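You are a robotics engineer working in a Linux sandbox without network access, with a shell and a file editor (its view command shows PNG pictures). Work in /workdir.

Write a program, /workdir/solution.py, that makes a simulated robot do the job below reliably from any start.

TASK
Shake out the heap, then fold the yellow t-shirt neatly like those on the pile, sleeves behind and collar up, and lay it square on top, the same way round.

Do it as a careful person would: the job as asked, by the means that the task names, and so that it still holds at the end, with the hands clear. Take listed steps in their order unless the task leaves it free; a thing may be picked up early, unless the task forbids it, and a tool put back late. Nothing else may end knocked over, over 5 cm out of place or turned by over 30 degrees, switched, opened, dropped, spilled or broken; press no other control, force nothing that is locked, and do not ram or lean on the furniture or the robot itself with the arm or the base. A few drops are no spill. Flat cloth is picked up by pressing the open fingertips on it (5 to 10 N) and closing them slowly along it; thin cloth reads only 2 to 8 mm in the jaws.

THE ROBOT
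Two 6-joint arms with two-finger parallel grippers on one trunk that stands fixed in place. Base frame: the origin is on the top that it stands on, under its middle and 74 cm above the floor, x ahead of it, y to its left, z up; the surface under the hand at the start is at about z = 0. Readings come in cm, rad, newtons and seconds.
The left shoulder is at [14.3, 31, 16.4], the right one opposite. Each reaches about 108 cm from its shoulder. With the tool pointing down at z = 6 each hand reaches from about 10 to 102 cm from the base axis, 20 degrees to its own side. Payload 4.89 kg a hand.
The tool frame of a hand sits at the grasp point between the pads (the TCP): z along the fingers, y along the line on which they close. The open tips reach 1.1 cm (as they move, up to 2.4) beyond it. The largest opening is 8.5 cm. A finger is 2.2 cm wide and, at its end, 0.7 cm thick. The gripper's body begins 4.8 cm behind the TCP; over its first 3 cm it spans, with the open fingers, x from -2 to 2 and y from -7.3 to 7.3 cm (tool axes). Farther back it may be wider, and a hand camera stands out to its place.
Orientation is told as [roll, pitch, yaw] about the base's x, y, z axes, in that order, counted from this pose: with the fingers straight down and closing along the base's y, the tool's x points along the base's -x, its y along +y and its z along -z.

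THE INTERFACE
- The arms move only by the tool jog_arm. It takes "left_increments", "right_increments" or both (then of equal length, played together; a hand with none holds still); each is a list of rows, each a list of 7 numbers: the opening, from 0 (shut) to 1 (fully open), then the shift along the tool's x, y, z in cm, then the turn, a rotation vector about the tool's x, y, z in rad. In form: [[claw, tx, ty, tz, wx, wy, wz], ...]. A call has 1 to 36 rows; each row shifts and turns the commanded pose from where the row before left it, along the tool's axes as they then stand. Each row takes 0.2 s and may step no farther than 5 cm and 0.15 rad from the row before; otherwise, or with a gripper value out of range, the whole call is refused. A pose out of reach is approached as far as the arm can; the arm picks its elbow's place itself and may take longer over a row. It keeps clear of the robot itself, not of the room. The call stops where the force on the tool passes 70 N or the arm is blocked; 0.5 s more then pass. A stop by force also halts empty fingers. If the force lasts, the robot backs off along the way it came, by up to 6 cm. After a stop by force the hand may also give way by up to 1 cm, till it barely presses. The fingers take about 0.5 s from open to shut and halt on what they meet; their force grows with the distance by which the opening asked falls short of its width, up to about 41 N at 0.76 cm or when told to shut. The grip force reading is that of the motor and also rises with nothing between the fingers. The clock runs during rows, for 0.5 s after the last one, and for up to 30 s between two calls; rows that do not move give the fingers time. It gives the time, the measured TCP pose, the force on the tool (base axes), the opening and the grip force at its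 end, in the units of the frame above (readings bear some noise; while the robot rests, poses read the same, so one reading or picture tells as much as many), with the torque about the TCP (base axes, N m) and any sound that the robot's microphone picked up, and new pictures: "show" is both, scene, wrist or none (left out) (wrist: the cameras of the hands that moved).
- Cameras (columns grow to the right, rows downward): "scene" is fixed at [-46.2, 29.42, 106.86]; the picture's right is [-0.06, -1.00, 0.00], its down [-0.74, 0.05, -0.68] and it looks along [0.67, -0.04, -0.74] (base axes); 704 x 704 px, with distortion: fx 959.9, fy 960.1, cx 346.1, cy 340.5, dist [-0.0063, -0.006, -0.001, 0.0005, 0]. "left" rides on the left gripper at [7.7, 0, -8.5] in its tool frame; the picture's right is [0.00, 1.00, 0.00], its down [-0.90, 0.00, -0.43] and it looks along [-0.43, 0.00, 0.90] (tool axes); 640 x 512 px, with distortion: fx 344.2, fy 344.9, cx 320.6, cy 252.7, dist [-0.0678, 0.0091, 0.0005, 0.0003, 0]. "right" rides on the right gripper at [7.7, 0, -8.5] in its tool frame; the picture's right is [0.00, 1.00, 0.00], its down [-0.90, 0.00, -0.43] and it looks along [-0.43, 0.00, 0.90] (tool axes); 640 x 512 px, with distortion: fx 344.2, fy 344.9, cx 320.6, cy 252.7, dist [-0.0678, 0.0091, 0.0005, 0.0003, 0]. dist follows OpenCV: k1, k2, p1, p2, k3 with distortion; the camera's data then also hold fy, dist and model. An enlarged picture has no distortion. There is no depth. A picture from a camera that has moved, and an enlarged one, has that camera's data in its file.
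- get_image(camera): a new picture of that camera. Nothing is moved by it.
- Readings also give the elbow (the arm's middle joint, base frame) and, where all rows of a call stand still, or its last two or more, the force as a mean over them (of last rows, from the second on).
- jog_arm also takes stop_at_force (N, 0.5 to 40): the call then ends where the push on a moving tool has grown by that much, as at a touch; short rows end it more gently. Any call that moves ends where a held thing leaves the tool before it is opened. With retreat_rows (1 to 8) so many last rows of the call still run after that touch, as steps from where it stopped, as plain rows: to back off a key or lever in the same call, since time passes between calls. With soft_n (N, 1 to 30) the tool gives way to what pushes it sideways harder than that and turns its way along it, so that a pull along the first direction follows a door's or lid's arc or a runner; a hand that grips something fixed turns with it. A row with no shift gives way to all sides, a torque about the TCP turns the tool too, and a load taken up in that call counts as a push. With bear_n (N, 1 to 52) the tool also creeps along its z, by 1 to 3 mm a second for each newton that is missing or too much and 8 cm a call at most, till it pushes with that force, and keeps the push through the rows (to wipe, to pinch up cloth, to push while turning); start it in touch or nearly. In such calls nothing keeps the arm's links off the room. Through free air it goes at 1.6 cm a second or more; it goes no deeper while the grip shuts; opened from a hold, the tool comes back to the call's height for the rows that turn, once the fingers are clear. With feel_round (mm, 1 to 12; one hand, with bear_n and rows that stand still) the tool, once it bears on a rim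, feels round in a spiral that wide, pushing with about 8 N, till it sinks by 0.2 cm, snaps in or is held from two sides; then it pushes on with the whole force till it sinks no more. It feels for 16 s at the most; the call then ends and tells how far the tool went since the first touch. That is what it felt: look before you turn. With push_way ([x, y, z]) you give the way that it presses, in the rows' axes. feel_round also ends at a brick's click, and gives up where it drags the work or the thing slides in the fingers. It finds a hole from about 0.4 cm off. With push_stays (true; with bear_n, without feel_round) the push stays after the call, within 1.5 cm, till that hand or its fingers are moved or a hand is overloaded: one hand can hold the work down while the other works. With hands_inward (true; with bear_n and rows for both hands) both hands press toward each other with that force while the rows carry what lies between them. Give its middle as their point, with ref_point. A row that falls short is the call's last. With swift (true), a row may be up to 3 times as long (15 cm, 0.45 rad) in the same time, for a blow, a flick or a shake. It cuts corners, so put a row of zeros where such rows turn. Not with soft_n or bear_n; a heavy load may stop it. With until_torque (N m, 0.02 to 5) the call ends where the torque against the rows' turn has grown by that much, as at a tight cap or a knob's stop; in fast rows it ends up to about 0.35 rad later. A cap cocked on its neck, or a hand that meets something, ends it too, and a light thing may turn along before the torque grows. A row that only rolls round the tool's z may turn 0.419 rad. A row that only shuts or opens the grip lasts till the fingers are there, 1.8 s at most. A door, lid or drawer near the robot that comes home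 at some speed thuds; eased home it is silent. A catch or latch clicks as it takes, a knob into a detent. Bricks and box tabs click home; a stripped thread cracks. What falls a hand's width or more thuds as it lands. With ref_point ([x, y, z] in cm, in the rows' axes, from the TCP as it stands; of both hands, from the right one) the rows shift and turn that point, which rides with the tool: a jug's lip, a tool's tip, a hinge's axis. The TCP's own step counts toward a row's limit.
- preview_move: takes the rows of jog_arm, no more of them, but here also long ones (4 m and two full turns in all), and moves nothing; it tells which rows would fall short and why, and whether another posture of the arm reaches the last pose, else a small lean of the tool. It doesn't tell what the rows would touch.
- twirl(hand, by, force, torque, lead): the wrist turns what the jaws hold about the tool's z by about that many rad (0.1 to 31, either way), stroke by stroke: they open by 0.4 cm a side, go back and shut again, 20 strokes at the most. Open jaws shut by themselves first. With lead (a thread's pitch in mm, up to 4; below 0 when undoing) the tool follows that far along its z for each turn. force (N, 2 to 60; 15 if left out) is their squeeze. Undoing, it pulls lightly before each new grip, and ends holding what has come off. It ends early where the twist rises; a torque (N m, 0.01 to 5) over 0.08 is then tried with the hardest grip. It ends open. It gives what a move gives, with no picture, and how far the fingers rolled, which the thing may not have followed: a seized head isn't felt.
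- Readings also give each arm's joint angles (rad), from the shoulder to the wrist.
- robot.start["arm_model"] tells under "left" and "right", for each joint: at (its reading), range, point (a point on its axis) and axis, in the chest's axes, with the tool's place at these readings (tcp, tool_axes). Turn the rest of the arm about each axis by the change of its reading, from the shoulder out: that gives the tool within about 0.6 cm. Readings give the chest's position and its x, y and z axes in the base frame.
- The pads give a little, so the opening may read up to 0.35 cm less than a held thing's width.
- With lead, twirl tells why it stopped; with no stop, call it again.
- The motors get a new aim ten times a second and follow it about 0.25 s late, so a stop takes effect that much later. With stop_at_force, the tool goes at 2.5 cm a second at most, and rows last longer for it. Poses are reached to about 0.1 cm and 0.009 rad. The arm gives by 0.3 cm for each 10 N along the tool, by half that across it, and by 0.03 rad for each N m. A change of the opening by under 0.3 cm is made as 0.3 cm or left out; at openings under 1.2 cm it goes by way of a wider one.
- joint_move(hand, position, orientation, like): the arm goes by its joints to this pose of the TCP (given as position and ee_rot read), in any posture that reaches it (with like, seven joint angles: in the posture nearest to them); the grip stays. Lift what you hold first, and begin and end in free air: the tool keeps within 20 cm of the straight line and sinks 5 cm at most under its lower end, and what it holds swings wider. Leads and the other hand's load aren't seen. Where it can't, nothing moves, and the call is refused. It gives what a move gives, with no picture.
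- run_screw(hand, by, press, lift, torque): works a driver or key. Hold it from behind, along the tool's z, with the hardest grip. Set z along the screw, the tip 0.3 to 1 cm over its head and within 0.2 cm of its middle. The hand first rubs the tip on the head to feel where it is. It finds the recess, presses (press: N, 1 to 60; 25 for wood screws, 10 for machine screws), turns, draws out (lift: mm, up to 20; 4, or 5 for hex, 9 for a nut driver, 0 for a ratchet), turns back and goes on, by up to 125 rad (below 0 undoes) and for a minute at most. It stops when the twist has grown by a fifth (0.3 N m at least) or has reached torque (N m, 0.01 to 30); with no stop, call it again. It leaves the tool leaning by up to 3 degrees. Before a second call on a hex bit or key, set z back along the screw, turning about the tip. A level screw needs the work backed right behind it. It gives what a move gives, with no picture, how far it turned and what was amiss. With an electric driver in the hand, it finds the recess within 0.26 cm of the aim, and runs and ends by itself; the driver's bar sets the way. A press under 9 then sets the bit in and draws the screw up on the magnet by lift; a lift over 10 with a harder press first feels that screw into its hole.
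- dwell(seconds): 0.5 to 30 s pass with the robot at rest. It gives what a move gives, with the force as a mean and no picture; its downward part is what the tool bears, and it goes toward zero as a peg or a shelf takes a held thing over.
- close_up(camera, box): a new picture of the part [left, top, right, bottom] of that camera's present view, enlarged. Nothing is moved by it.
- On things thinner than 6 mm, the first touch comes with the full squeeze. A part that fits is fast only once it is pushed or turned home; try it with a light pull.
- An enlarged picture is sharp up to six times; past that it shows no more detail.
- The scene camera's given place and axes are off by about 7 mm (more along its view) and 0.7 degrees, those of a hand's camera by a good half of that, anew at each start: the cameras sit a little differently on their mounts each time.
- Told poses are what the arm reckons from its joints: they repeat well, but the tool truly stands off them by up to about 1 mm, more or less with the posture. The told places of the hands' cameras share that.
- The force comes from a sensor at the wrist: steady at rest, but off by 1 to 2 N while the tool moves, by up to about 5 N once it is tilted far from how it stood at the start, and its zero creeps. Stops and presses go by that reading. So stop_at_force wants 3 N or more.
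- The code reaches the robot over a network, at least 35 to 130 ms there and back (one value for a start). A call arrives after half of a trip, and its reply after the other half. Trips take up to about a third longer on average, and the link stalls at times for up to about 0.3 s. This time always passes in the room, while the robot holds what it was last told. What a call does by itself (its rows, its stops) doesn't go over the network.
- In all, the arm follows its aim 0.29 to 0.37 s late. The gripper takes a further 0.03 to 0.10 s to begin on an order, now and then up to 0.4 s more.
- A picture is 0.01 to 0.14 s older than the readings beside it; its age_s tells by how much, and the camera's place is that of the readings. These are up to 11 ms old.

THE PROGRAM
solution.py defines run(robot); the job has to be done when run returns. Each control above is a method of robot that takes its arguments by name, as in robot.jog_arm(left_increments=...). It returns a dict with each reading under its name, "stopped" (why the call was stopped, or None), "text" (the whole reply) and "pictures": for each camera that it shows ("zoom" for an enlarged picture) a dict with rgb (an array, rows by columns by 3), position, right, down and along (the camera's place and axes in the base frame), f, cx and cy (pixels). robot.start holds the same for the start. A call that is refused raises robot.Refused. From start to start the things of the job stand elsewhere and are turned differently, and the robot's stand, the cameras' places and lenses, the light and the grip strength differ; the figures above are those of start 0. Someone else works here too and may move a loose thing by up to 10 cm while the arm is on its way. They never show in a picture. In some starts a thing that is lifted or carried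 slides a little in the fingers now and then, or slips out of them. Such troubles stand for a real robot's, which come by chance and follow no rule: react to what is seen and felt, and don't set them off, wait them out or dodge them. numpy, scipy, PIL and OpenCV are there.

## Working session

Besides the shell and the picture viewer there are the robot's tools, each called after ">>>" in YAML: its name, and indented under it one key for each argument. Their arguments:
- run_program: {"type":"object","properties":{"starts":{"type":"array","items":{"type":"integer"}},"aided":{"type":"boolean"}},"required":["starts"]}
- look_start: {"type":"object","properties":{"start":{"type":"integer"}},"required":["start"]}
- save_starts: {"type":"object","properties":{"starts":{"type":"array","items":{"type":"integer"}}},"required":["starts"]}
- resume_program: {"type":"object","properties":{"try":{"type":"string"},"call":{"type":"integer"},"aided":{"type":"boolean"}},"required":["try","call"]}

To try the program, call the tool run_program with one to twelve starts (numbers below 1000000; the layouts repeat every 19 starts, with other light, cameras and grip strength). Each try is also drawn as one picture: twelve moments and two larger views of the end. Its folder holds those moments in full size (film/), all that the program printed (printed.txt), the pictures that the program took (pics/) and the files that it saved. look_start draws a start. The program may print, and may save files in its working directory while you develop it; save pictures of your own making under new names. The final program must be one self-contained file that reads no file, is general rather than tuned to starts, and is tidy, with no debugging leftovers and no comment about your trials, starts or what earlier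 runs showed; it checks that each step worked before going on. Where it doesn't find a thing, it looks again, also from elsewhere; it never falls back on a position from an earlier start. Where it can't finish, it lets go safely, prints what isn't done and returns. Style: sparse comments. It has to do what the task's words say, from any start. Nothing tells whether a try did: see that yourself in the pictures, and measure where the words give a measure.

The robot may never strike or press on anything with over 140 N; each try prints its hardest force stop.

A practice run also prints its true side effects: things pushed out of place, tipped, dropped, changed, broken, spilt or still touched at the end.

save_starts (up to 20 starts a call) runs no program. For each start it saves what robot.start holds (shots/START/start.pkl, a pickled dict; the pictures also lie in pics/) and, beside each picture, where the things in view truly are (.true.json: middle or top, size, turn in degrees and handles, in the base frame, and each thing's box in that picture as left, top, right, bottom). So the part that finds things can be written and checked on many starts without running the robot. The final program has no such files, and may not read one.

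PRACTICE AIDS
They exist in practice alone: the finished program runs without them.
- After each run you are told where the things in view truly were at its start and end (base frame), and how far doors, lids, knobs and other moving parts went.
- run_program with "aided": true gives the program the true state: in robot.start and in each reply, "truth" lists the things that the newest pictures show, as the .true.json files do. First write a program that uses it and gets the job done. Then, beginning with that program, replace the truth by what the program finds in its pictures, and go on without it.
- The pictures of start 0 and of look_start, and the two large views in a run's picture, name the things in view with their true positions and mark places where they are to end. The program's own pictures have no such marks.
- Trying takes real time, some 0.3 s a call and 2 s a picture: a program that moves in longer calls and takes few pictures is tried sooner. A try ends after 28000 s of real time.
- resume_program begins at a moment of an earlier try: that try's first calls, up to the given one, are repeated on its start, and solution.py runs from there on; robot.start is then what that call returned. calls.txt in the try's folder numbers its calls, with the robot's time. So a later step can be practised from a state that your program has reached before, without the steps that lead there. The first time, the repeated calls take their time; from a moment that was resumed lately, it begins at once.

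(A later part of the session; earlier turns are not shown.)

```bash
cd /workdir; ls runs | tail -30; for s in 18 0 6; do echo == $s; ls runs/018_start$s; cat runs/018_start$s/printed.txt | grep -v choose | cut -c1-220; done
```

```text
003_start14
004_start14
005_start10
005_start12
005_start14
006_start1
006_start10
006_start11
006_start13
006_start14
006_start17
006_start6
006_start8
007_start14
008_start14
009_start14
010_start14
011_start14
012_start14
013_start14
014_start14
015_start14
016_start14
017_start14
018_start0
018_start11
018_start17
018_start18
018_start3
018_start6
== 18
calls.txt
film
film.png
pics
printed.txt
solution.py
v01_pile.pkl
v01_pile.png
v02_heap.pkl
v02_heap.png
v03_line.pkl
v03_line.png
v04_line.pkl
v04_line.png
v05_line.pkl
v05_line.png
v06_line.pkl
v06_line.png
v07_look.pkl
v07_look.png
v08_look.pkl
v08_look.png
v09_look.pkl
v09_look.png
v10_look.pkl
v10_look.png
v11_look.pkl
v11_look.png
v12_pile.pkl
v12_pile.png
v13_end.pkl
v13_end.png
walls [64.8 55.7]
  v01_pile area 446
    truth H [[15.1, 20.2, 0.2], [22.8, 18.8, 0.1]] S [[19.8, 6.9, 0.1], [19.7, 25.7, 0.3]] N [28.6, 8.1, 0.2] open 0.17 top 12.8
    truth blue [25.6, -21.0, 5.2] 24.0
pile [ 25.4 -21.4] 23.7 [22.9 20.1  5. ]
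  v02_heap area 230
    truth H [[15.1, 20.2, 0.2], [22.8, 18.8, 0.1]] S [[19.8, 6.9, 0.1], [19.7, 25.7, 0.3]] N [28.6, 8.1, 0.2] open 0.17 top 12.8
[90|12] top l[32.0, 32.0, 58.0] F[0.5, 0.4, -0.3] w4.32 r[22.8, 16.9, 9.4] F[0.5, 0.1, 0.5] w0.47
[296|23] laid l[32.0, 32.0, 58.0] F[0.5, 0.4, -0.1] w4.32 r[51.1, -16.1, 3.6] F[-0.5, 1.7, 4.9] w0.43
  v03_line area 423
    truth H [[39.9, -3.3, 0.2], [46.3, -5.2, 2.5]] S [[55.6, 1.3, 0.1], [39.0, 6.1, 0.3]] N [58.0, -1.3, 0.9] open 0.25 top 6.3
[477|32] pinched l[41.1, 4.5, 2.7] F[1.4, 0.9, 8.9] w0.4 r[51.1, -16.1, 3.6] F[0.0, 1.5, 3.9] w0.43
    length 23.0
[671|43] laid l[47.2, 37.1, 3.6] F[0.6, -0.1, 0.0] w0.36 r[37.9, -21.8, 37.8] F[-0.1, -0.1, -0.1] w4.28
  v04_line area 544
    truth H [[51.0, 16.4, 0.2], [42.9, -4.9, 0.1]] S [[55.2, -5.4, 0.1], [44.8, 38.2, 1.1]] N [56.7, 15.3, 2.3] open 0.32 top 5.9
[789|51] pinched l[47.2, 37.1, 3.6] F[0.1, 0.0, -0.1] w0.36 r[43.6, -5.5, 3.0] F[0.4, 0.0, 7.8] w0.72
    length 42.8
[987|62] laid l[32.0, 32.0, 57.9] F[0.7, 0.2, -0.5] w4.25 r[52.0, -23.9, 3.6] F[-0.2, 1.5, 2.3] w0.68
  v05_line area 544
    truth H [[50.9, -3.4, 0.2], [51.4, -24.0, 0.2]] S [[49.2, -13.4, 0.1], [42.0, 19.9, 0.2]] N [50.9, 5.9, 0.2] open 0.32 top 5.6
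[1162|71] pinched l[42.6, 17.6, 2.6] F[1.1, -0.7, 8.9] w0.43 r[51.9, -24.0, 3.6] F[-0.2, 0.7, 1.6] w0.65
    length 42.6
[1331|82] laid l[47.0, 37.1, 3.5] F[0.7, -0.4, -0.1] w0.43 r[38.2, -21.6, 38.0] F[0.3, 0.0, -0.4] w4.28
  v06_line area 692
    truth H [[49.7, 13.8, 0.1], [44.2, -14.0, 0.9]] S [[57.7, -2.9, 0.1], [44.8, 38.0, 1.5]] N [49.5, 17.0, 0.6] open 0.4 top 4.7
[1452|90] pinched l[47.0, 37.0, 3.5] F[0.6, -0.2, 0.0] w0.43 r[45.8, -12.0, 2.7] F[0.5, 0.2, 7.6] w0.29
    length 49.0
    across [(array([25., 34., 36.]), array([57., 37.,  4.])), (array([ 25., -16.,  36.]), array([ 57., -13.,   4.]))]
[1574|99] across l[56.7, 36.9, 3.4] F[-0.7, 0.5, -0.4] w0.43 r[56.8, -12.9, 3.6] F[0.0, 0.9, 0.6] w0.29
  v07_look area 1056
    truth H [[37.6, 7.8, 1.6], [56.7, -14.7, 0.8]] S [[28.8, 0.1, 0.9], [58.5, 39.5, 1.2]] N [39.2, 26.6, 0.2] open 0.6 top 3.1
    neck fits [0.31, 0.7, 0.31]
    flat? sides 5.59 hem [30.2 42.4] sleeves -27.2 23.0 [39.  27.1] -43.4
[1679|113] pinched l[52.4, 33.3, 2.8] F[-0.4, -1.2, 6.6] w0.32 r[33.6, 12.6, 2.6] F[3.1, 0.6, 6.1] w0.32
[1863|127] flat l[21.0, 34.6, 2.8] F[2.4, -0.9, -0.5] w0.32 r[21.0, 7.1, 2.8] F[0.7, 1.0, 3.6] w0.32
  v08_look area 1565
    truth H [[59.0, 36.4, 1.3], [58.6, 2.2, 0.6]] S [[25.0, -2.6, 0.1], [21.6, 45.5, 0.8]] N [14.9, 21.4, 0.2] open 0.87 top 3.6
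    neck fits [0.26, 0.93, 0.92]
    flat? sides 0.20 hem [44.4 45.4] sleeves -23.9 24.3 [13.9 21.5] -3.3
    left [55.6  2.9] [ -0. -15.  -3.] [-36. -12.   5.]
    right [25.8 -2.1] [  0.   0. 157.] [  0.   0. 157.]
[1953|142] pinched l[55.4, 4.9, 2.8] F[0.9, -0.7, 7.1] w0.29 r[26.0, 0.1, 2.7] F[-0.6, -2.4, 9.0] w0.32
  v09_look area 1156
    truth H [[59.0, 36.4, 1.3], [58.8, 19.5, 2.3]] S [[26.8, 26.3, 2.2], [21.6, 45.5, 0.8]] N [14.8, 21.4, 0.2] open 0.66 top 3.6
    side -1 edge [6.8 8.8 9.4] hem 46.1
    left [22.7 44.3] [  0.  15. -23.] [ 36.  24. -11.]
    right [56.8 35. ] [ -0. -15.  -3.] [ 36. -12. -12.]
stopped: stopped in row 12 (left hand): the arm was blocked; the commanded pose is now the measured one
[2161|162] pinched l[24.6, 43.6, 2.8] F[0.5, -0.6, 4.0] w0.25 r[56.4, 33.2, 2.9] F[0.7, 0.6, 1.9] w0.32
  v10_look area 760
    truth H [[57.8, 20.2, 1.7], [59.0, 17.8, 2.1]] S [[26.6, 24.0, 1.0], [19.8, 17.4, 3.7]] N [14.4, 20.9, 0.2] open 0.43 top 6.1
    side 1 edge [7.2 8.1 8.5] hem 46.0
[2250|180] pinched l[57.5, 24.6, 3.0] F[-1.0, 2.6, 8.0] w0.36 r[57.0, 12.4, 2.9] F[-1.7, -2.0, 8.9] w0.32
[2314|184] over l[19.4, 26.6, 6.3] F[2.4, 0.0, -0.7] w0.36 r[17.0, 14.5, 6.1] F[0.7, -0.8, 0.9] w0.32
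  v11_look area 356
    truth H [[9.5, 22.1, 0.2], [13.7, 18.7, 4.8]] S [[26.4, 24.1, 0.9], [18.6, 16.9, 1.6]] N [14.3, 20.9, 0.2] open 0.22 top 5.8
    packet a [-3.4 19.5] b [-9.   8.3] hem-nose 25.7
  v12_pile area 446
    truth H [[9.5, 22.1, 0.2], [13.7, 18.7, 4.8]] S [[26.4, 24.1, 0.9], [18.6, 16.9, 1.6]] N [14.3, 20.9, 0.2] open 0.22 top 5.8
pile [ 25.4 -21.4] 23.7 [22.9 20.1  5. ]
    place [array([-21., -28., -61.]), array([ 15.,  11., 115.])]
[2440|198] pinched l[31.3, 27.5, 3.3] F[1.1, 2.3, 8.0] w0.29 r[30.6, 13.1, 3.5] F[2.4, -1.6, 8.8] w0.68
    truth H [[35.7, -10.3, 0.2], [41.9, -21.5, 3.0]] S [[37.5, -11.6, 14.5], [41.7, -19.7, 8.2]] N [42.9, -15.8, 3.9] open 0.08 top 27.4
[2625|208] placed l[14.0, -17.5, 10.3] F[3.4, 2.1, 0.8] w0.25 r[20.0, -31.5, 10.5] F[0.8, 2.9, 3.2] w0.68
  v13_end area 461
    truth H [[35.0, -10.4, 6.7], [38.2, -23.2, 7.4]] S [[23.7, -17.6, 7.5], [33.3, -23.6, 7.8]] N [36.0, -19.0, 7.2] open 0.27 top 10.5
    edges off (rear, right / front, left) [[-0.8, -0.9], [0.5, -0.7]] fill 0.94
done
== 0
calls.txt
film
film.png
pics
printed.txt
solution.py
v01_pile.pkl
v01_pile.png
v02_heap.pkl
v02_heap.png
v03_line.pkl
v03_line.png
v04_line.pkl
v04_line.png
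v05_line.pkl
v05_line.png
v06_look.pkl
v06_look.png
v07_look.pkl
v07_look.png
v08_look.pkl
v08_look.png
walls [65.  75.8]
  v01_pile area 529
    truth H [[19.7, 49.9, 0.2], [27.5, 50.3, 0.1]] S [[27.3, 37.9, 0.1], [23.0, 56.2, 0.3]] N [35.7, 41.1, 0.2] open 0.17 top 12.8
    truth blue [22.9, -15.4, 5.2] 31.0
pile [ 22.7 -15.7] 29.8 [24.9 21.9  1. ]
  v02_heap area 234
    truth H [[19.7, 49.9, 0.2], [27.5, 50.3, 0.1]] S [[27.3, 37.9, 0.1], [23.0, 56.2, 0.3]] N [35.7, 41.1, 0.2] open 0.17 top 12.8
[110|20] top l[28.5, 46.4, 9.6] F[0.6, -0.2, 0.0] w0.61 r[38.0, -22.0, 38.0] F[-0.2, -0.1, -0.3] w4.25
[352|32] laid l[50.9, -16.0, 3.7] F[0.5, 2.5, 5.3] w0.58 r[38.0, -22.0, 38.0] F[0.4, 0.0, -0.2] w4.25
  v03_line area 444
    truth H [[42.3, -0.5, 0.2], [49.1, -3.0, 3.3]] S [[52.3, -0.2, 0.1], [43.3, 13.9, 1.0]] N [52.3, 6.9, 0.9] open 0.25 top 6.2
[476|45] pinched l[44.3, 11.2, 2.6] F[-0.1, -1.3, 7.1] w0.36 r[38.0, -22.0, 38.0] F[0.1, -0.1, 0.0] w4.25
    length 28.0
[678|56] laid l[47.2, 37.0, 3.6] F[0.4, -0.4, -0.1] w0.36 r[38.0, -22.0, 38.0] F[0.6, -0.4, -0.2] w4.25
  v04_line area 539
    truth H [[49.8, 11.4, 0.1], [41.9, -11.0, 0.2]] S [[56.4, -2.9, 0.1], [44.8, 38.2, 2.0]] N [55.3, 17.0, 0.2] open 0.33 top 5.1
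[900|69] pinched l[47.3, 37.0, 3.6] F[0.1, -1.2, -0.4] w0.36 r[43.9, -10.2, 2.7] F[-1.5, 0.5, 8.0] w0.72
    length 47.4
[1093|82] laid l[32.0, 31.9, 58.0] F[0.3, -0.2, -0.1] w4.25 r[52.1, -24.1, 3.5] F[-0.4, 0.5, 0.9] w0.36
  v05_line area 686
    truth H [[50.0, 1.7, 0.2], [50.6, -24.6, 0.7]] S [[52.4, 1.6, 0.1], [38.4, 24.1, 1.0]] N [53.1, 17.0, 0.1] open 0.4 top 5.9
[1236|90] pinched l[40.3, 21.9, 2.7] F[-1.4, 0.0, 7.5] w0.36 r[52.1, -24.1, 3.6] F[0.0, 0.1, 0.4] w0.36
    length 47.4
    across [(array([25., 38., 36.]), array([57., 41.,  4.])), (array([ 25., -10.,  36.]), array([57., -7.,  4.]))]
[1388|99] across l[57.0, 41.5, 3.5] F[0.0, 0.0, -1.0] w0.32 r[57.2, -6.9, 3.6] F[-1.6, 0.6, 0.4] w0.36
  v06_look area 1026
    truth H [[37.1, 12.8, 0.8], [57.4, -8.4, 2.5]] S [[29.4, 4.5, 0.5], [57.6, 44.0, 2.3]] N [39.3, 31.0, 0.2] open 0.58 top 3.5
    neck fits [0.29, 0.7, 0.23]
    flat? sides 5.50 hem [30.  41.6] sleeves -26.7 22.7 [39.  31.4] -41.3
[1490|113] pinched l[52.6, 37.7, 2.8] F[-1.8, -2.1, 9.8] w0.29 r[34.2, 16.8, 2.6] F[2.6, 0.2, 6.0] w0.29
[1669|127] flat l[21.0, 39.7, 2.8] F[-0.2, -3.6, 0.8] w0.29 r[21.1, 12.3, 2.8] F[1.0, -1.0, 2.4] w0.29
  v07_look area 1506
    truth H [[59.3, 41.4, 1.3], [57.8, 7.7, 1.5]] S [[21.1, 6.7, 0.1], [23.4, 48.1, 0.1]] N [14.9, 26.1, 0.2] open 0.84 top 3.9
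    neck fits [0.23, 0.95, 0.93]
    flat? sides 0.25 hem [44.6 45.3] sleeves -20.4 21.7 [13.9 26.2] -2.4
[1839|144] pinched l[20.2, 40.0, 2.9] F[0.4, 0.2, 7.0] w0.4 r[19.8, 11.5, 2.8] F[1.9, 0.5, 6.9] w0.68
[2020|158] flat l[21.0, 39.6, 2.8] F[0.5, -5.2, 6.9] w0.36 r[21.0, 12.4, 2.8] F[1.9, 0.7, 6.2] w0.36
  v08_look area 1388
    truth H [[55.1, 42.4, 1.3], [55.1, 8.4, 1.5]] S [[18.2, 7.6, 0.1], [25.2, 44.7, 0.8]] N [15.0, 29.6, 0.2] open 0.77 top 4.1
    neck fits [0.4, 0.84, 0.84]
    flat? sides 1.05 hem [39.5 43.4] sleeves -23.0 17.8 [14.1 29.7] -7.7
Not done: the arms cannot reach there
[2122|164] trouble l[42.1, 25.1, 50.0] F[0.6, -1.2, -0.6] w8.53 r[38.1, -22.0, 37.9] F[0.2, -0.6, -0.2] w4.28
== 6
calls.txt
film
film.png
pics
printed.txt
solution.py
v01_pile.pkl
v01_pile.png
v02_heap.pkl
v02_heap.png
v03_line.pkl
v03_line.png
v04_line.pkl
v04_line.png
v05_line.pkl
v05_line.png
v06_look.pkl
v06_look.png
v07_look.pkl
v07_look.png
walls [64.2 65. ]
  v01_pile area 433
    truth H [[19.6, 26.7, 0.2], [26.9, 29.5, 0.1]] S [[30.6, 17.8, 0.1], [20.7, 33.8, 0.3]] N [37.5, 23.4, 0.2] open 0.17 top 12.7
    truth blue [18.9, -14.4, 5.2] -1.0
pile [ 17.9 -14.3] -1.0 [22.5 19.8  5.4]
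  v02_heap area 223
    truth H [[19.6, 26.7, 0.2], [26.9, 29.5, 0.1]] S [[30.6, 17.8, 0.1], [20.7, 33.8, 0.3]] N [37.5, 23.4, 0.2] open 0.17 top 12.7
[105|15] top l[32.0, 32.1, 58.0] F[0.3, -0.4, 0.6] w4.24 r[28.2, 27.2, 9.5] F[-0.2, 0.0, 0.2] w0.48
[320|25] laid l[32.0, 32.1, 58.0] F[0.3, -0.2, 0.4] w4.24 r[51.1, -16.2, 3.6] F[-0.9, 2.5, 6.5] w0.44
  v03_line area 377
    truth H [[40.9, -2.2, 0.8], [47.5, -7.7, 1.9]] S [[55.1, 1.4, 0.1], [38.5, 1.4, 0.1]] N [56.7, -0.1, 1.3] open 0.23 top 6.6
[568|37] pinched l[41.4, 3.3, 2.6] F[0.9, -1.0, 7.3] w0.44 r[51.1, -16.2, 3.6] F[-0.8, 1.5, 5.5] w0.44
    length 21.8
[773|47] laid l[46.9, 37.1, 3.5] F[-0.6, -0.5, 1.6] w0.44 r[37.8, -21.8, 37.8] F[-0.4, 0.0, -0.4] w4.28
  v04_line area 664
    truth H [[51.4, 5.9, 3.1], [40.5, -11.4, 0.2]] S [[51.9, 4.9, 0.1], [45.0, 35.4, 0.6]] N [45.1, 20.8, 0.2] open 0.39 top 4.5
[986|60] pinched l[46.9, 37.0, 3.5] F[-0.9, -0.3, 1.4] w0.44 r[40.7, -8.5, 2.6] F[-0.1, -0.6, 8.0] w0.48
    length 45.9
[1167|72] laid l[32.2, 32.0, 58.0] F[-0.3, 0.1, 1.1] w4.24 r[51.9, -23.8, 3.4] F[-0.6, 0.7, 0.1] w0.32
  v05_line area 661
    truth H [[50.2, -2.0, 1.1], [50.4, -23.1, 1.6]] S [[49.5, -1.0, 0.1], [42.8, 27.1, 0.7]] N [44.3, 17.6, 0.3] open 0.4 top 4.6
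[1429|90] pinched l[44.3, 24.8, 2.6] F[-0.1, 0.7, 8.5] w0.36 r[52.0, -23.8, 3.4] F[-0.1, 0.9, 0.1] w0.32
    length 49.2
    across [(array([25., 36., 36.]), array([56., 39.,  4.])), (array([ 25., -14.,  36.]), array([ 56., -11.,   4.]))]
[1544|98] across l[55.9, 38.7, 3.5] F[-0.3, -1.1, 1.4] w0.32 r[56.2, -11.2, 3.6] F[2.3, -0.3, 0.8] w0.32
  v06_look area 1090
    truth H [[37.5, 8.0, 1.3], [57.2, -12.1, 1.3]] S [[27.3, 1.9, 0.7], [57.1, 41.5, 2.1]] N [37.1, 28.7, 0.2] open 0.63 top 3.2
    neck fits [0.28, 0.99, 0.25]
    flat? sides 5.90 hem [30.1 44.4] sleeves -26.5 23.3 [36.1 29.2] -41.5
[1679|116] pinched l[50.0, 36.1, 2.8] F[-1.7, -0.9, 7.5] w0.28 r[30.9, 14.8, 2.6] F[0.4, 0.9, 5.9] w0.24
[1833|128] flat l[21.0, 39.0, 2.7] F[-0.7, 0.2, -1.7] w0.28 r[21.0, 11.6, 2.7] F[-4.0, 1.9, 0.0] w0.24
  v07_look area 1561
    truth H [[60.1, 39.7, 1.2], [59.0, 5.2, 0.8]] S [[22.7, -0.1, 0.2], [21.7, 45.3, 0.1]] N [15.2, 24.4, 0.2] open 0.89 top 3.1
    neck fits [0.26, 0.9, 0.99]
    flat? sides 0.15 hem [44.6 45.1] sleeves -24.7 22.5 [14.1 24.9] -2.5
stopped: stopped in row 9 (left hand): the arm was blocked; the commanded pose is now the measured one
[1945|146] pinched l[22.2, 38.4, 3.7] F[-1.3, -1.1, -0.6] w1.44 r[19.7, 9.2, 2.6] F[0.6, 0.0, 1.7] w1.08
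Not done: the shirt slipped out of a hand
[1986|150] trouble l[39.9, 38.9, 50.0] F[-0.4, -0.4, -0.3] w0.0 r[40.0, 11.8, 50.0] F[-0.5, 0.2, -1.2] w0.32
```

```bash
cd /workdir; cat tools/mont.py tools/ov.py tools/b.sh; cat tools/dry.py
```

```text
import sys,cv2,numpy as np
def mont(files,out,cols=4,w=400,labels=None):
    ims=[]
    for i,f in enumerate(files):
        im=cv2.imread(f) if isinstance(f,str) else f
        s=w/im.shape[1]
        im=cv2.resize(im,None,fx=s,fy=s,interpolation=cv2.INTER_AREA)
        lab=labels[i] if labels else (f[-28:] if isinstance(f,str) else str(i))
        cv2.putText(im,lab,(3,14),0,0.45,(0,0,0),3);cv2.putText(im,lab,(3,14),0,0.45,(255,255,255),1)
        ims.append(im)
    h=max(i.shape[0] for i in ims)
    rows=(len(ims)+cols-1)//cols
    M=np.zeros((rows*h,cols*w,3),np.uint8)
    for i,im in enumerate(ims):
        M[i//cols*h:i//cols*h+im.shape[0],i%cols*w:i%cols*w+im.shape[1]]=im[:,:w]
    cv2.imwrite(out,M)
if __name__=='__main__':
    mont(sys.argv[4:],sys.argv[1],int(sys.argv[2]),int(sys.argv[3]))
import sys; sys.path.insert(0,'/workdir/tools')
from geo import *
# ov.py out x0 x1 y0 y1 res z files...
out=sys.argv[1]; x0,x1,y0,y1,res,z=map(float,sys.argv[2:8]); ims=[]
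for f in sys.argv[8:]:
    im=ortho(load(f),x0,x1,y0,y1,res,z,grid=False).astype(np.float32)
    im=np.clip(im*(215/max(np.percentile(im,97),1)),0,255).astype(np.uint8)
    im=drawgrid(im,x0,x1,y0,y1,res); cv2.putText(im,f[-32:],(30,12),0,0.4,(0,0,255)); ims.append(im)
cols=max(1,min(len(ims),1700//ims[0].shape[1]))
while len(ims)%cols: ims.append(ims[0]*0)
cv2.imwrite(out,np.vstack([np.hstack(ims[i:i+cols]) for i in range(0,len(ims),cols)]))
#!/bin/bash
cd /workdir; tools/mk.sh src/a_motion.py src/b_see.py src/dbg.py src/c_job.py
"""dry.py starts... : runs solution.py on a kinematic stand-in with an idealised shirt."""
import sys,os,pickle,json,glob,time,io,contextlib,traceback; sys.path.insert(0,'/workdir/tools')
from fake import *
S=module(); os.makedirs('/tmp/fk',exist_ok=True); os.chdir('/tmp/fk'); S.keep=lambda *a:None; S.note=lambda *a:None
WALL={**{k:55.5 for k in (7,9,10,11,12,13,14,17,18)},**{k:65.3 for k in (1,3,4,5,6,8,15,16)},0:75,2:75}
GUESS={5:((26,-28),-15),7:((30,-30),20),9:((20,-28),-25)}
def layout(s):
    T={t['name']:t for f in glob.glob(f'/workdir/shots/{s}/pics/*.true.json') for t in json.load(open(f))['things']}
    b=T.get('folded blue t-shirt'); c,d=(b['centre'][:2],b['yaw']+90) if b else GUESS[s]
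    return np.array(T['yellow t-shirt']['centre'][:2]),S.Frame(c,S.direction(d))
Y=(160,120,25)
half=np.array([S.NAPE,(1.2,3),S.NECK,S.SHOULDER,S.CUFF,S.CUFF_END,S.ARMPIT,S.HEM-(2,0)]); full=np.vstack([half,half[::-1]*(1,-1)])
def one(s):
    heap,PF=layout(s); st=dict(cloth=[heap+9*S.direction(a) for a in range(0,360,20)],z=5,n=0)
    def draw(F):
        w=WALL[s]; out=[([(63.7,-90),(64.3,-90),(64.3,90),(63.7,90)],0,(100,90,80)),([(0,w-.3),(70,w-.3),(70,w+.3),(0,w+.3)],0,(100,90,80))]
        out.append((PF.place([(-12.2,-10.75),(10,-10.75),(12.2,-5.5),(11,0),(12.2,5.5),(10,10.75),(-12.2,10.75)]),6.2,(50,75,130)))
        out.append((PF.place([(7,-4),(7.5,-4),(7.5,4),(7,4)]),6.2,(40,60,104)))
        return out+[(st['cloth'],st['z'],Y)]
    F=Fake(S,s,draw); J=S.Job
    class T(J):
        def shake(self,hands,d):
            J.shake(self,hands,d)
            if len(hands)==1: st['pending']=hands[0]
        def view(self,hand,z=0.6):
            h=st.pop('pending',None)
            if h:
                E=self.hands.position(h)[:2] if self.hands.claw[h]==0 else np.array([51,-16.]); st['n']+=1
                w=S.unit(np.array([2,-48.]) if E[1]>10 else np.array([-7,48.])); G=S.Frame(E,w)
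                st['cloth']=G.place([(0,2),(10,9),(26,11),(27,0),(26,-11),(10,-9),(0,-2)] if st['n']==1 else [(0,1),(35,10),(50,-2),(35,-10),(0,-1)] if st['n']==2 else [(0,1),(25,10),(40,5),(53,7),(51,-8),(30,-10),(0,-1)]); st['z']=1
            return J.view(self,hand,z)
        def lay_across(self):
            J.lay_across(self); L,R=[(self.hands.position(h)+2.4*self.hands.axes(h)[:,2])[:2] for h in S.HANDS]
            G=S.Frame(L+(0,2),S.direction(S.heading(R-L)-S.heading(S.mirrored(S.HEM,-1)-S.CUFF))).moved(*-S.CUFF)
            st['cloth']=G.place(np.vstack([half[:5],[S.mirrored(S.HEM,-1)],half[6::-1]*(1,-1)]))
        def lay_flat(self,*a):
            J.lay_flat(self,*a); st['G']=S.Frame((14,self.lane),S.direction(0)); st['ab']=full.copy(); st['cloth']=st['G'].place(full)
        def fold_side(self,sh,fr,s_,line):
            J.fold_side(self,sh,fr,s_,line); ab=st['ab']=S.along(st['ab'],.3); ab[:,1]=s_*np.minimum(s_*ab[:,1],9); st['cloth']=st['G'].place(ab)
        def look(self,z=.6):
            if z==2: st['ab'][:,0]=np.minimum(st['ab'][:,0],21.5); st['cloth']=st['G'].place(st['ab']); st['z']=2
            return J.look(self,z)
        def stacked_well(self,*a):
            st['cloth']=PF.place([(-12,-10.5),(12,-10.5),(12,10.5),(-12,10.5)]); st['z']=8; return J.stacked_well(self,*a)
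    for name in 'survey take_heap pass_on lay_across lay_flat fold_side fold_up stack stacked_well'.split():
        def wrapd(f,name=name):
            def g(self,*a,**k): print(f'@{F.st["time_s"]:.0f} {name}'); return f(self,*a,**k)
            return g
        setattr(T,name,wrapd(getattr(T,name)))
    S.Job=T; t=time.time()
    try: S.run(F)
    except Exception: traceback.print_exc(file=sys.stdout)
    finally: S.Job=J
    print('time',round(F.st['time_s']),'cpu',round(time.time()-t))
quiet='-q' in sys.argv
for s in [int(a) for a in sys.argv[1:] if a!='-q']:
    print('=====',s); buf=io.StringIO()
    with contextlib.redirect_stdout(buf): one(s)
    at=''
    for l in buf.getvalue().splitlines():
        if not quiet: print(l); continue
        if l.startswith('@'): at=l; continue
        if 'choose' in l and float(l.split()[2])>0.9 and float(l.split()[4])<6: continue
        if l.startswith('    ') and 'choose' not in l and 'File' not in l: continue
        print(at,l)
```

```bash
cd /workdir; python3 tools/mont.py view/m1.png 4 480 runs/018_start18/v0[3-9]*.png runs/018_start18/v1[0-3]*.png
```

```text
(no output)
```

View /workdir/view/m1.png

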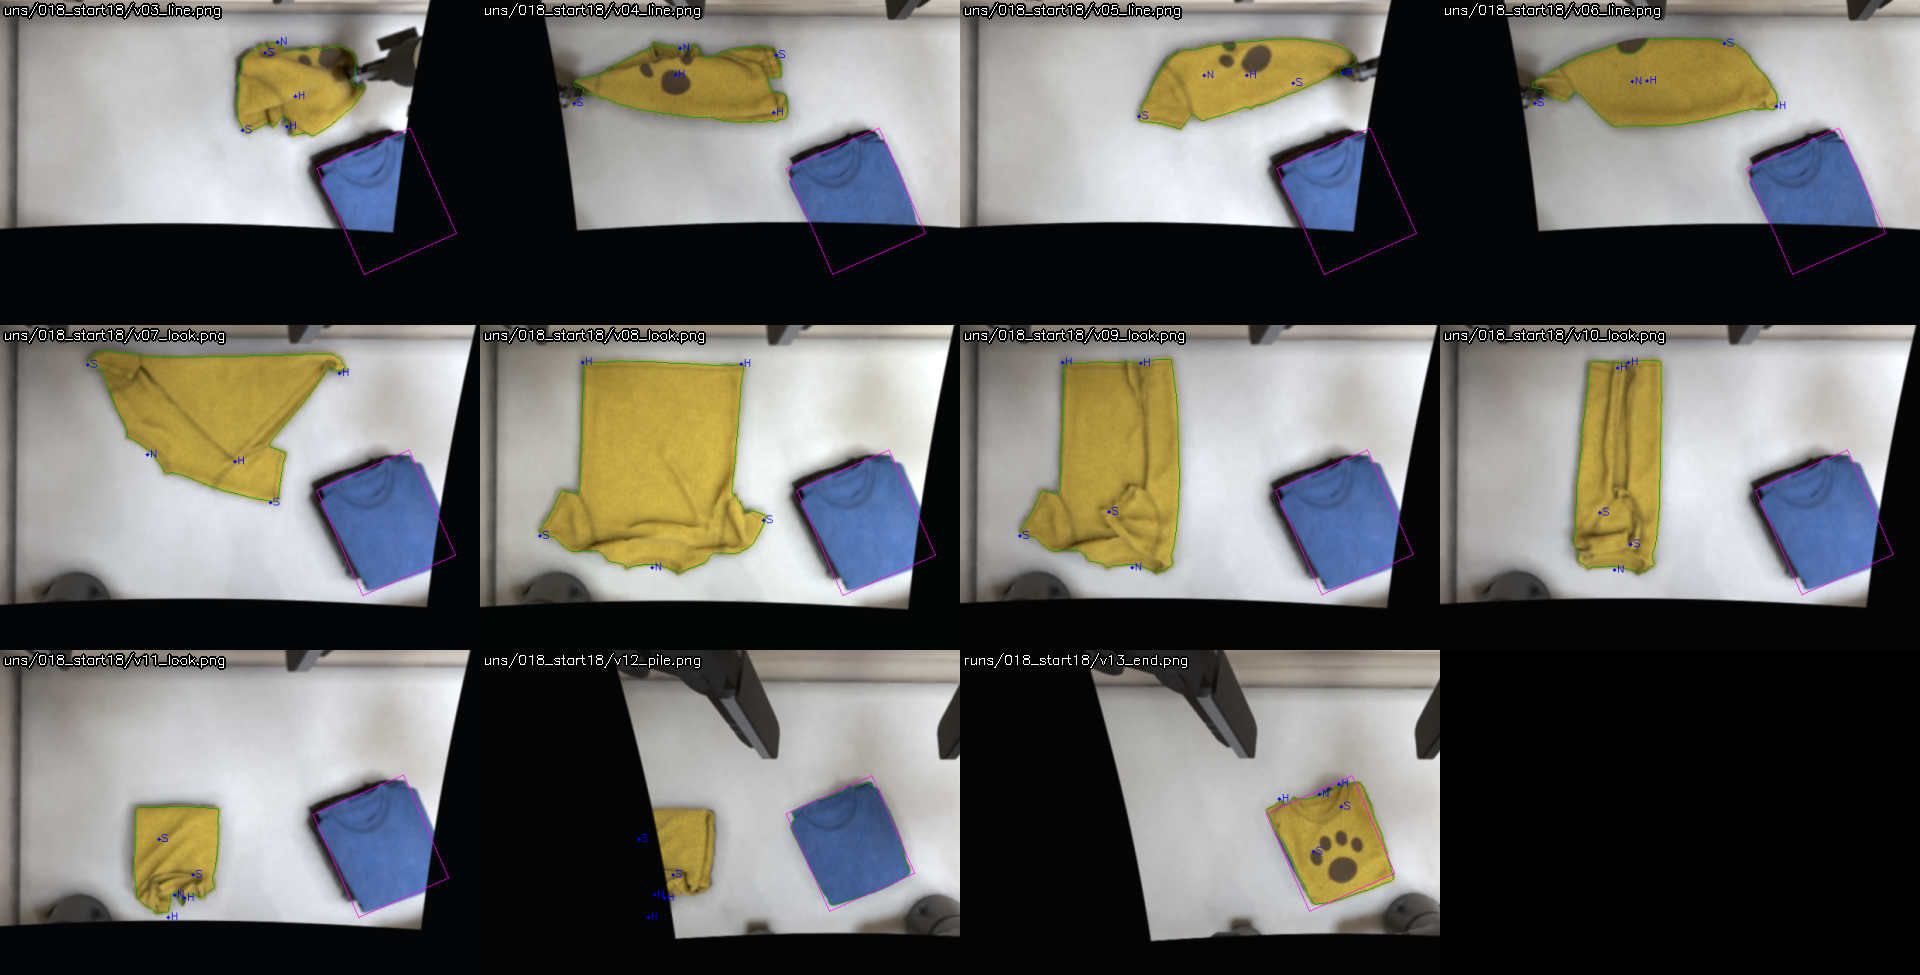

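View /workdir/runs/018_start18/film.png

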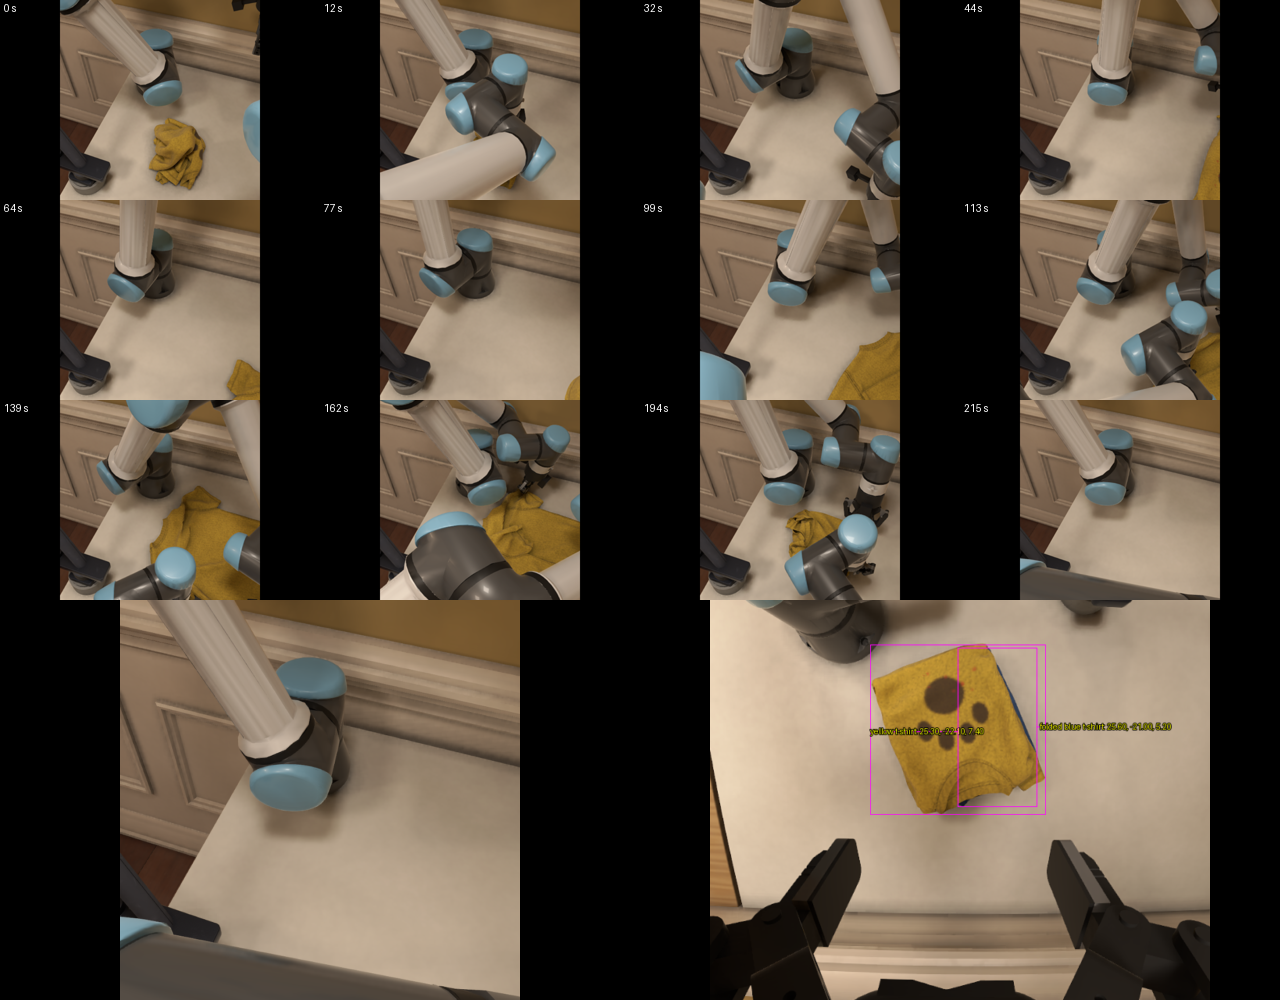

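```bash
cd /workdir; python3 tools/ov.py view/m2.png 8 44 -40 -4 0.06 8 runs/018_start18/v13_end.pkl runs/018_start18/v12_pile.pkl; python3 tools/mont.py view/m1.png 4 480 runs/018_start11/v0[3-9]*.png runs/018_start17/v0[3-9]*.png; for s in 11 17 3; do echo == $s; cat runs/018_start$s/printed.txt | grep -v choose | cut -c1-200; done
```

```text
== 11
walls [64.3 55. ]
  v01_pile area 438
    truth H [[15.8, 19.3, 0.2], [23.6, 19.5, 0.1]] S [[23.1, 7.2, 0.1], [19.2, 25.6, 0.3]] N [31.5, 10.2, 0.2] open 0.18 top 12.8
    truth blue [30.9, -27.8, 5.2] -6.0
pile [ 30.5 -27.7] -6.2 [22.7 19.9  5.7]
  v02_heap area 234
    truth H [[15.8, 19.3, 0.2], [23.6, 19.5, 0.1]] S [[23.1, 7.2, 0.1], [19.2, 25.6, 0.3]] N [31.5, 10.2, 0.2] open 0.18 top 12.8
[84|12] top l[32.0, 32.1, 58.0] F[0.0, -0.4, 0.0] w4.28 r[24.2, 17.4, 9.5] F[0.3, -0.3, 0.9] w0.44
[295|23] laid l[32.0, 32.0, 58.0] F[-0.1, 0.1, 0.2] w4.28 r[50.9, -16.2, 3.6] F[-0.2, 1.1, 2.8] w0.4
  v03_line area 461
    truth H [[42.2, -1.0, 0.2], [46.4, -6.0, 4.3]] S [[55.8, 3.4, 0.1], [34.3, 1.2, 0.1]] N [58.4, 5.4, 0.9] open 0.27 top 5.3
[458|32] pinched l[36.6, 0.5, 2.6] F[0.7, -1.4, 7.9] w0.44 r[50.9, -16.2, 3.6] F[-0.5, 0.9, 2.7] w0.4
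    length 22.2
[679|43] laid l[46.9, 37.0, 3.6] F[-0.3, -0.9, 1.1] w0.4 r[38.0, -22.0, 37.9] F[0.2, 0.0, 0.0] w4.24
  v04_line area 563
    truth H [[52.2, 7.9, 2.0], [50.0, -7.5, 0.8]] S [[49.7, -5.3, 1.4], [44.9, 37.8, 1.8]] N [55.3, 13.6, 2.2] open 0.34 top 4.8
[928|57] pinched l[46.9, 37.0, 3.6] F[0.2, -0.8, 1.2] w0.4 r[48.8, -4.5, 2.9] F[0.0, -0.9, 8.0] w0.8
    length 41.6
[1139|70] laid l[32.1, 31.9, 57.9] F[0.4, -0.5, 0.1] w4.24 r[52.1, -24.1, 3.6] F[0.1, 0.2, 1.5] w0.76
  v05_line area 422
    truth H [[42.3, 16.1, 0.2], [44.4, 3.4, 3.1]] S [[53.1, -23.5, 2.1], [50.4, 22.3, 0.9]] N [50.1, -2.5, 0.3] open 0.26 top 5.1
[1284|78] pinched l[50.0, 19.9, 2.6] F[-1.5, 0.6, 8.2] w0.44 r[52.1, -24.1, 3.6] F[-0.2, 0.5, 1.3] w0.76
    length 44.1
[1461|91] laid l[46.9, 36.9, 3.5] F[0.0, -0.9, 0.7] w0.44 r[38.1, -22.0, 38.1] F[0.5, -0.8, 0.0] w4.2
  v06_line area 631
    truth H [[55.4, 9.7, 1.4], [48.3, -2.8, 0.2]] S [[42.9, -9.2, 1.1], [49.2, 36.0, 2.1]] N [49.8, 15.8, 1.3] open 0.38 top 4.8
[1591|100] pinched l[47.0, 36.8, 3.5] F[-0.2, -1.1, 1.3] w0.44 r[41.9, -6.5, 2.6] F[-0.9, -0.8, 8.2] w0.44
    length 43.6
[1737|112] laid l[31.9, 32.3, 57.9] F[-0.1, -0.1, 0.2] w4.24 r[51.7, -24.0, 3.5] F[-0.1, 1.0, 1.1] w0.4
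  v07_line area 517
    truth H [[44.6, 22.2, 0.3], [48.1, 1.4, 0.8]] S [[49.6, -25.4, 1.2], [48.6, 23.9, 1.7]] N [51.1, -0.5, 2.3] open 0.32 top 4.5
[1912|126] pinched l[48.7, 21.7, 2.6] F[0.1, 1.0, 7.8] w0.76 r[51.8, -24.0, 3.5] F[-0.5, 0.3, 1.0] w0.4
    length 45.9
    across [(array([25., 34., 36.]), array([56., 37.,  4.])), (array([ 25., -13.,  36.]), array([ 56., -10.,   4.]))]
[2087|136] across l[55.9, 37.0, 3.6] F[-1.4, -1.7, 6.6] w0.68 r[56.4, -9.8, 3.5] F[-0.5, 2.6, 1.8] w0.36
  v08_look area 574
    truth H [[59.4, 35.0, 0.5], [37.9, 21.3, 0.7]] S [[57.9, -10.7, 0.8], [57.3, 38.9, 3.5]] N [56.4, 15.9, 0.6] open 0.35 top 4.8
  tight travel 0.5 (0.5, 'right', 'rail', 'heel', 4)
stopped: stopped in row 4 (right hand): the force on the tool passed its limit at 70 N (the readings are from after the stop); the commanded pose is now the me
Not done: a hand ran into something
[2165|144] trouble l[42.0, 17.6, 50.0] F[-0.2, -0.5, 0.5] w8.47 r[56.0, -12.6, 12.5] F[0.3, -0.3, 0.4] w4.28
== 17
walls [64.5 55.7]
  v01_pile area 459
    truth H [[23.6, 22.3, 0.2], [30.6, 25.8, 0.1]] S [[35.3, 14.4, 0.1], [24.0, 29.5, 0.3]] N [41.7, 20.6, 0.2] open 0.17 top 12.8
    truth blue [15.7, -21.4, 5.2] -9.0
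pile [ 11.8 -20.8] 170.7 [30.1 16.4  5.9]
  v02_heap area 237
    truth H [[23.6, 22.3, 0.2], [30.6, 25.8, 0.1]] S [[35.3, 14.4, 0.1], [24.0, 29.5, 0.3]] N [41.7, 20.6, 0.2] open 0.17 top 12.8
[84|14] top l[32.0, 32.0, 58.1] F[0.3, -0.7, -0.1] w4.24 r[31.8, 23.6, 9.5] F[-0.3, -0.5, 0.6] w0.52
[299|25] laid l[32.0, 32.0, 58.1] F[0.1, -0.2, -0.2] w4.24 r[50.9, -16.1, 3.6] F[-0.5, 1.6, 5.0] w0.44
  v03_line area 473
    truth H [[46.5, -2.5, 0.6], [43.6, -6.4, 3.6]] S [[56.4, 2.5, 0.1], [38.9, -0.5, 0.1]] N [55.7, 7.8, 0.2] open 0.27 top 5.0
[588|39] pinched l[41.6, 7.0, 2.7] F[-0.6, -1.7, 7.7] w0.6 r[50.9, -16.1, 3.6] F[-0.5, 1.4, 4.1] w0.44
    length 25.0
[761|50] laid l[47.1, 36.9, 3.5] F[0.0, -0.9, 0.2] w0.36 r[38.1, -21.7, 37.9] F[-0.2, -0.2, -0.3] w4.28
  v04_line area 706
    truth H [[50.9, 10.0, 0.9], [51.8, -13.8, 0.5]] S [[51.0, 11.3, 0.1], [40.7, 29.9, 0.4]] N [46.2, 25.3, 0.2] open 0.4 top 4.2
[1008|64] pinched l[47.1, 36.9, 3.5] F[-0.7, -0.9, 0.0] w0.36 r[51.3, -10.6, 2.6] F[-1.3, -0.5, 7.7] w0.56
    length 47.8
[1207|78] laid l[31.9, 32.0, 57.9] F[0.2, -0.2, -0.1] w4.24 r[52.0, -24.2, 3.5] F[-0.2, -0.1, 0.5] w0.24
  v05_line area 690
    truth H [[44.5, 4.5, 1.8], [54.9, -22.9, 2.1]] S [[42.5, 10.7, 2.0], [53.1, 19.0, 0.1]] N [35.9, 20.7, 1.6] open 0.41 top 3.4
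[1442|93] pinched l[35.7, 18.6, 2.7] F[-0.2, -1.6, 8.0] w0.68 r[51.9, -24.1, 3.5] F[-0.3, 0.5, 0.0] w0.24
    length 45.7
[1594|103] laid l[46.9, 37.0, 3.5] F[-0.3, -0.7, 0.1] w0.44 r[38.1, -22.0, 38.0] F[0.2, 0.2, 0.0] w4.24
  v06_line area 439
    truth H [[57.7, 3.3, 0.2], [49.2, -8.5, 0.2]] S [[53.2, 15.4, 0.1], [46.9, 24.8, 0.1]] N [45.7, 37.6, 1.6] open 0.27 top 6.9
[1776|117] pinched l[46.9, 36.9, 3.5] F[-0.5, -1.1, 0.8] w0.44 r[49.5, -6.0, 2.6] F[-2.1, -0.9, 7.8] w0.6
    length 43.1
[1917|130] laid l[32.0, 31.9, 57.9] F[0.2, -0.8, -0.5] w4.28 r[52.1, -24.1, 3.6] F[-0.5, 1.4, 2.5] w0.4
  v07_line area 511
    truth H [[58.7, -1.4, 0.2], [54.0, -23.5, 0.7]] S [[46.8, 3.1, 0.7], [45.8, 8.1, 0.1]] N [43.3, 20.2, 0.2] open 0.31 top 4.9
[2149|144] pinched l[42.6, 20.2, 2.6] F[0.2, 1.0, 7.1] w0.72 r[52.1, -24.1, 3.6] F[0.3, 0.5, 2.3] w0.36
    length 45.5
    across [(array([25., 34., 36.]), array([56., 37.,  4.])), (array([ 25., -12.,  36.]), array([56., -9.,  4.]))]
[2240|153] across l[56.3, 37.1, 3.5] F[-0.8, -3.6, 1.6] w0.4 r[56.4, -9.5, 3.6] F[-1.5, 3.1, 5.1] w0.36
  v08_look area 988
    truth H [[32.4, 1.5, 1.0], [57.3, -11.5, 0.3]] S [[39.0, 18.5, 0.1], [38.2, 35.6, 0.7]] N [58.0, 37.9, 1.0] open 0.57 top 3.3
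    neck fits [1.28, 0.88, 0.87]
  tight travel 0.7 (0.7, 'right', 'rail', 'heel', 4)
  tight -1.3 (-1.3, 'right', 'rail', 'palm', 1)
stopped: stopped in row 3 (right hand): the force on the tool passed its limit at 77 N (the readings are from after the stop); the commanded pose is now the me
Not done: a hand ran into something
[2281|162] trouble l[41.9, 17.5, 49.9] F[0.0, -0.2, -1.3] w8.48 r[56.2, -6.0, 11.8] F[-18.6, 1.4, 18.5] w4.16
== 3
walls [65.  64.7]
  v01_pile area 441
    truth H [[21.8, 33.0, 0.2], [28.1, 37.8, 0.1]] S [[34.9, 27.5, 0.1], [20.9, 40.1, 0.3]] N [40.0, 34.8, 0.2] open 0.17 top 12.7
    truth blue [28.7, -20.3, 5.2] -23.0
pile [ 28.4 -20.5] -23.1 [22.7 20.   5.4]
fell short 10.2 time_s: 9.7
left_position: [32.07, 32.03, 58.05]
left_ee_rot: [0.0, -0.087, -0.348]
left_force: [0.5, -0.2, 0.0]
left_wrist_torque: [0.01, 0.05, 0.01]
left_width: 4.28
left_finger_force: 0.0
left_joint angles: [-0.178, -0.415, 0.0, 1.257, 0.916, 1.527, -0.524]
left_elbow: [-10.81, 38.29, 55.3]
right
fell short 9.9 time_s: 14.4
left_position: [32.05, 32.05, 58.05]
left_ee_rot: [0.0, -0.087, -0.348]
left_force: [0.8, -0.4, 0.0]
left_wrist_torque: [0.04, 0.1, 0.03]
left_width: 4.28
left_finger_force: 0.0
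left_joint angles: [-0.18, -0.415, 0.0, 1.257, 0.916, 1.527, -0.525]
left_elbow: [-10.8, 38.19, 55.31]
right_
fell short 9.9 time_s: 18.8
left_position: [32.04, 32.03, 58.04]
left_ee_rot: [0.0, -0.087, -0.348]
left_force: [0.6, 0.2, 0.0]
left_wrist_torque: [-0.04, 0.08, 0.01]
left_width: 4.28
left_finger_force: 0.2
left_joint angles: [-0.178, -0.415, 0.0, 1.258, 0.916, 1.527, -0.524]
left_elbow: [-10.81, 38.29, 55.29]
rig
Not done: an arm was held up
[37|22] trouble l[32.0, 32.0, 58.0] F[1.0, 0.2, -0.3] w4.28 r[36.8, -0.5, 30.3] F[0.3, -0.6, 0.4] w8.49
```

View /workdir/view/m2.png

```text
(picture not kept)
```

View /workdir/view/m1.png

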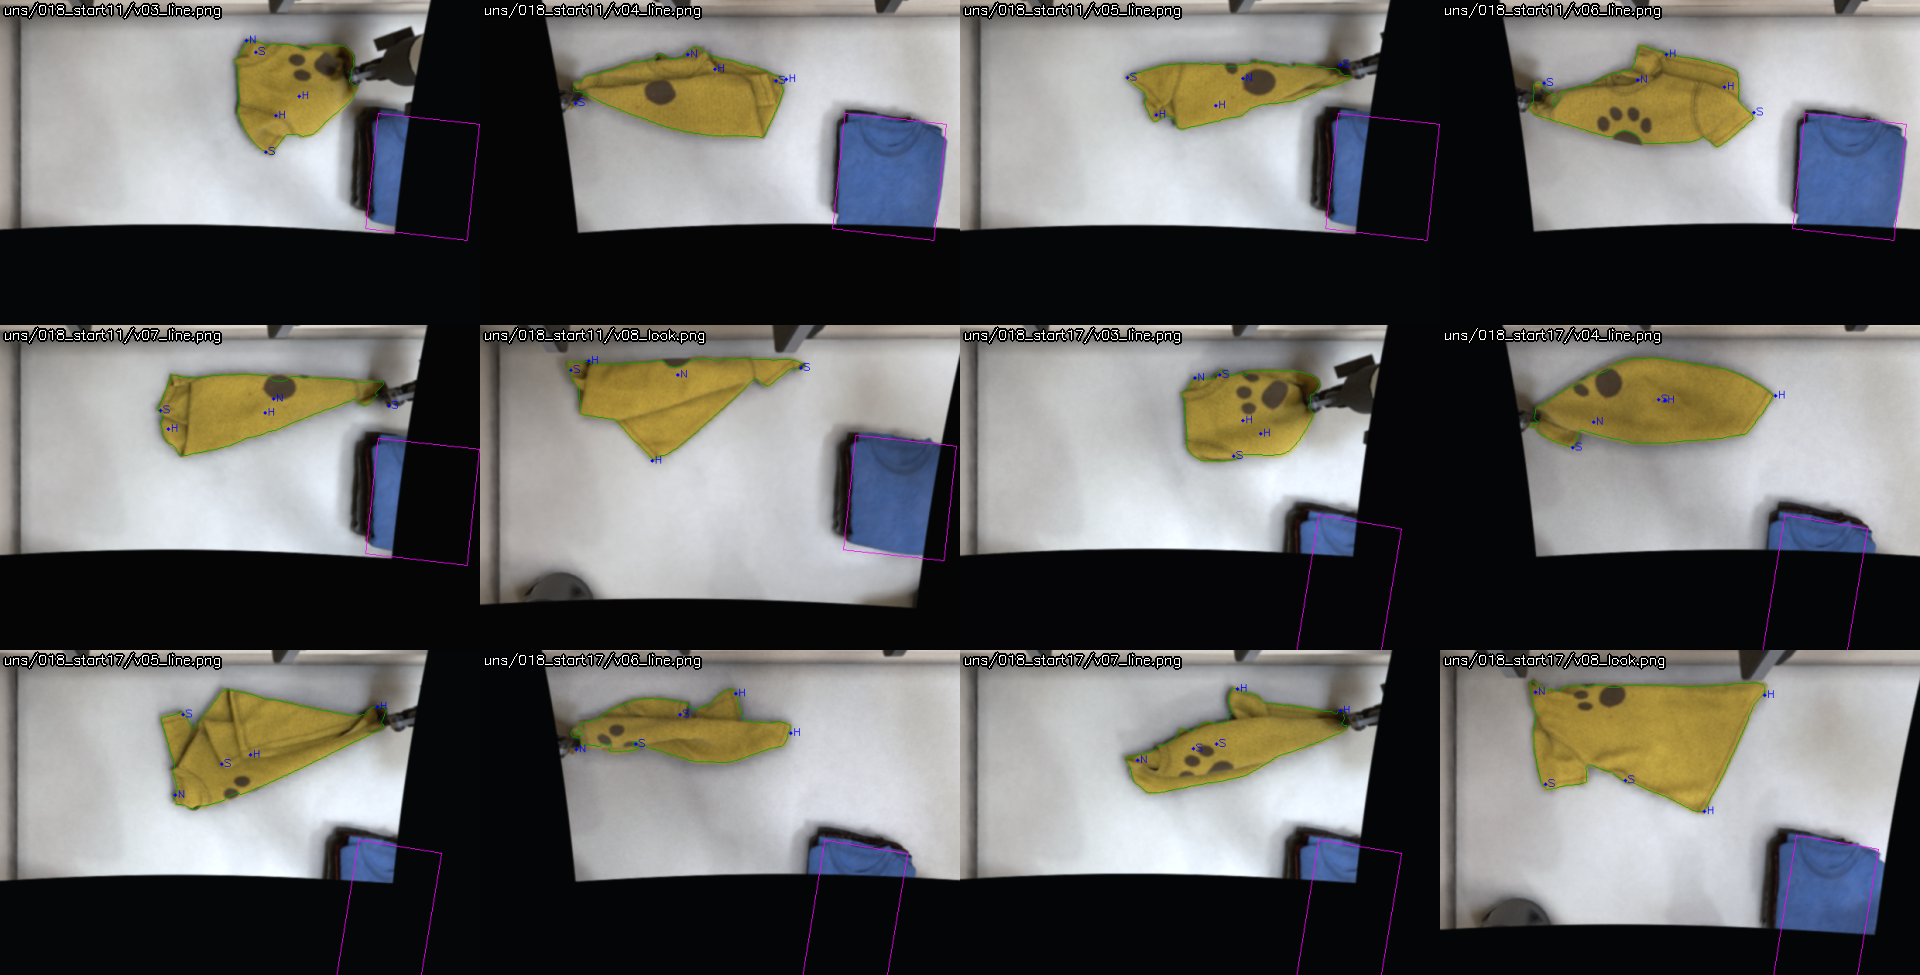

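```bash
cd /workdir; python3 tools/ov.py view/m2.png 8 44 -40 -4 20 8 runs/018_start18/v13_end.pkl runs/018_start18/v12_pile.pkl; python3 tools/mont.py view/m1.png 4 480 runs/018_start0/v0[3-9]*.png runs/018_start6/v0[3-9]*.png;  python3 tools/mont.py view/m3.png 3 620 runs/018_start*/v01*.png
```

```text
(no output)
```

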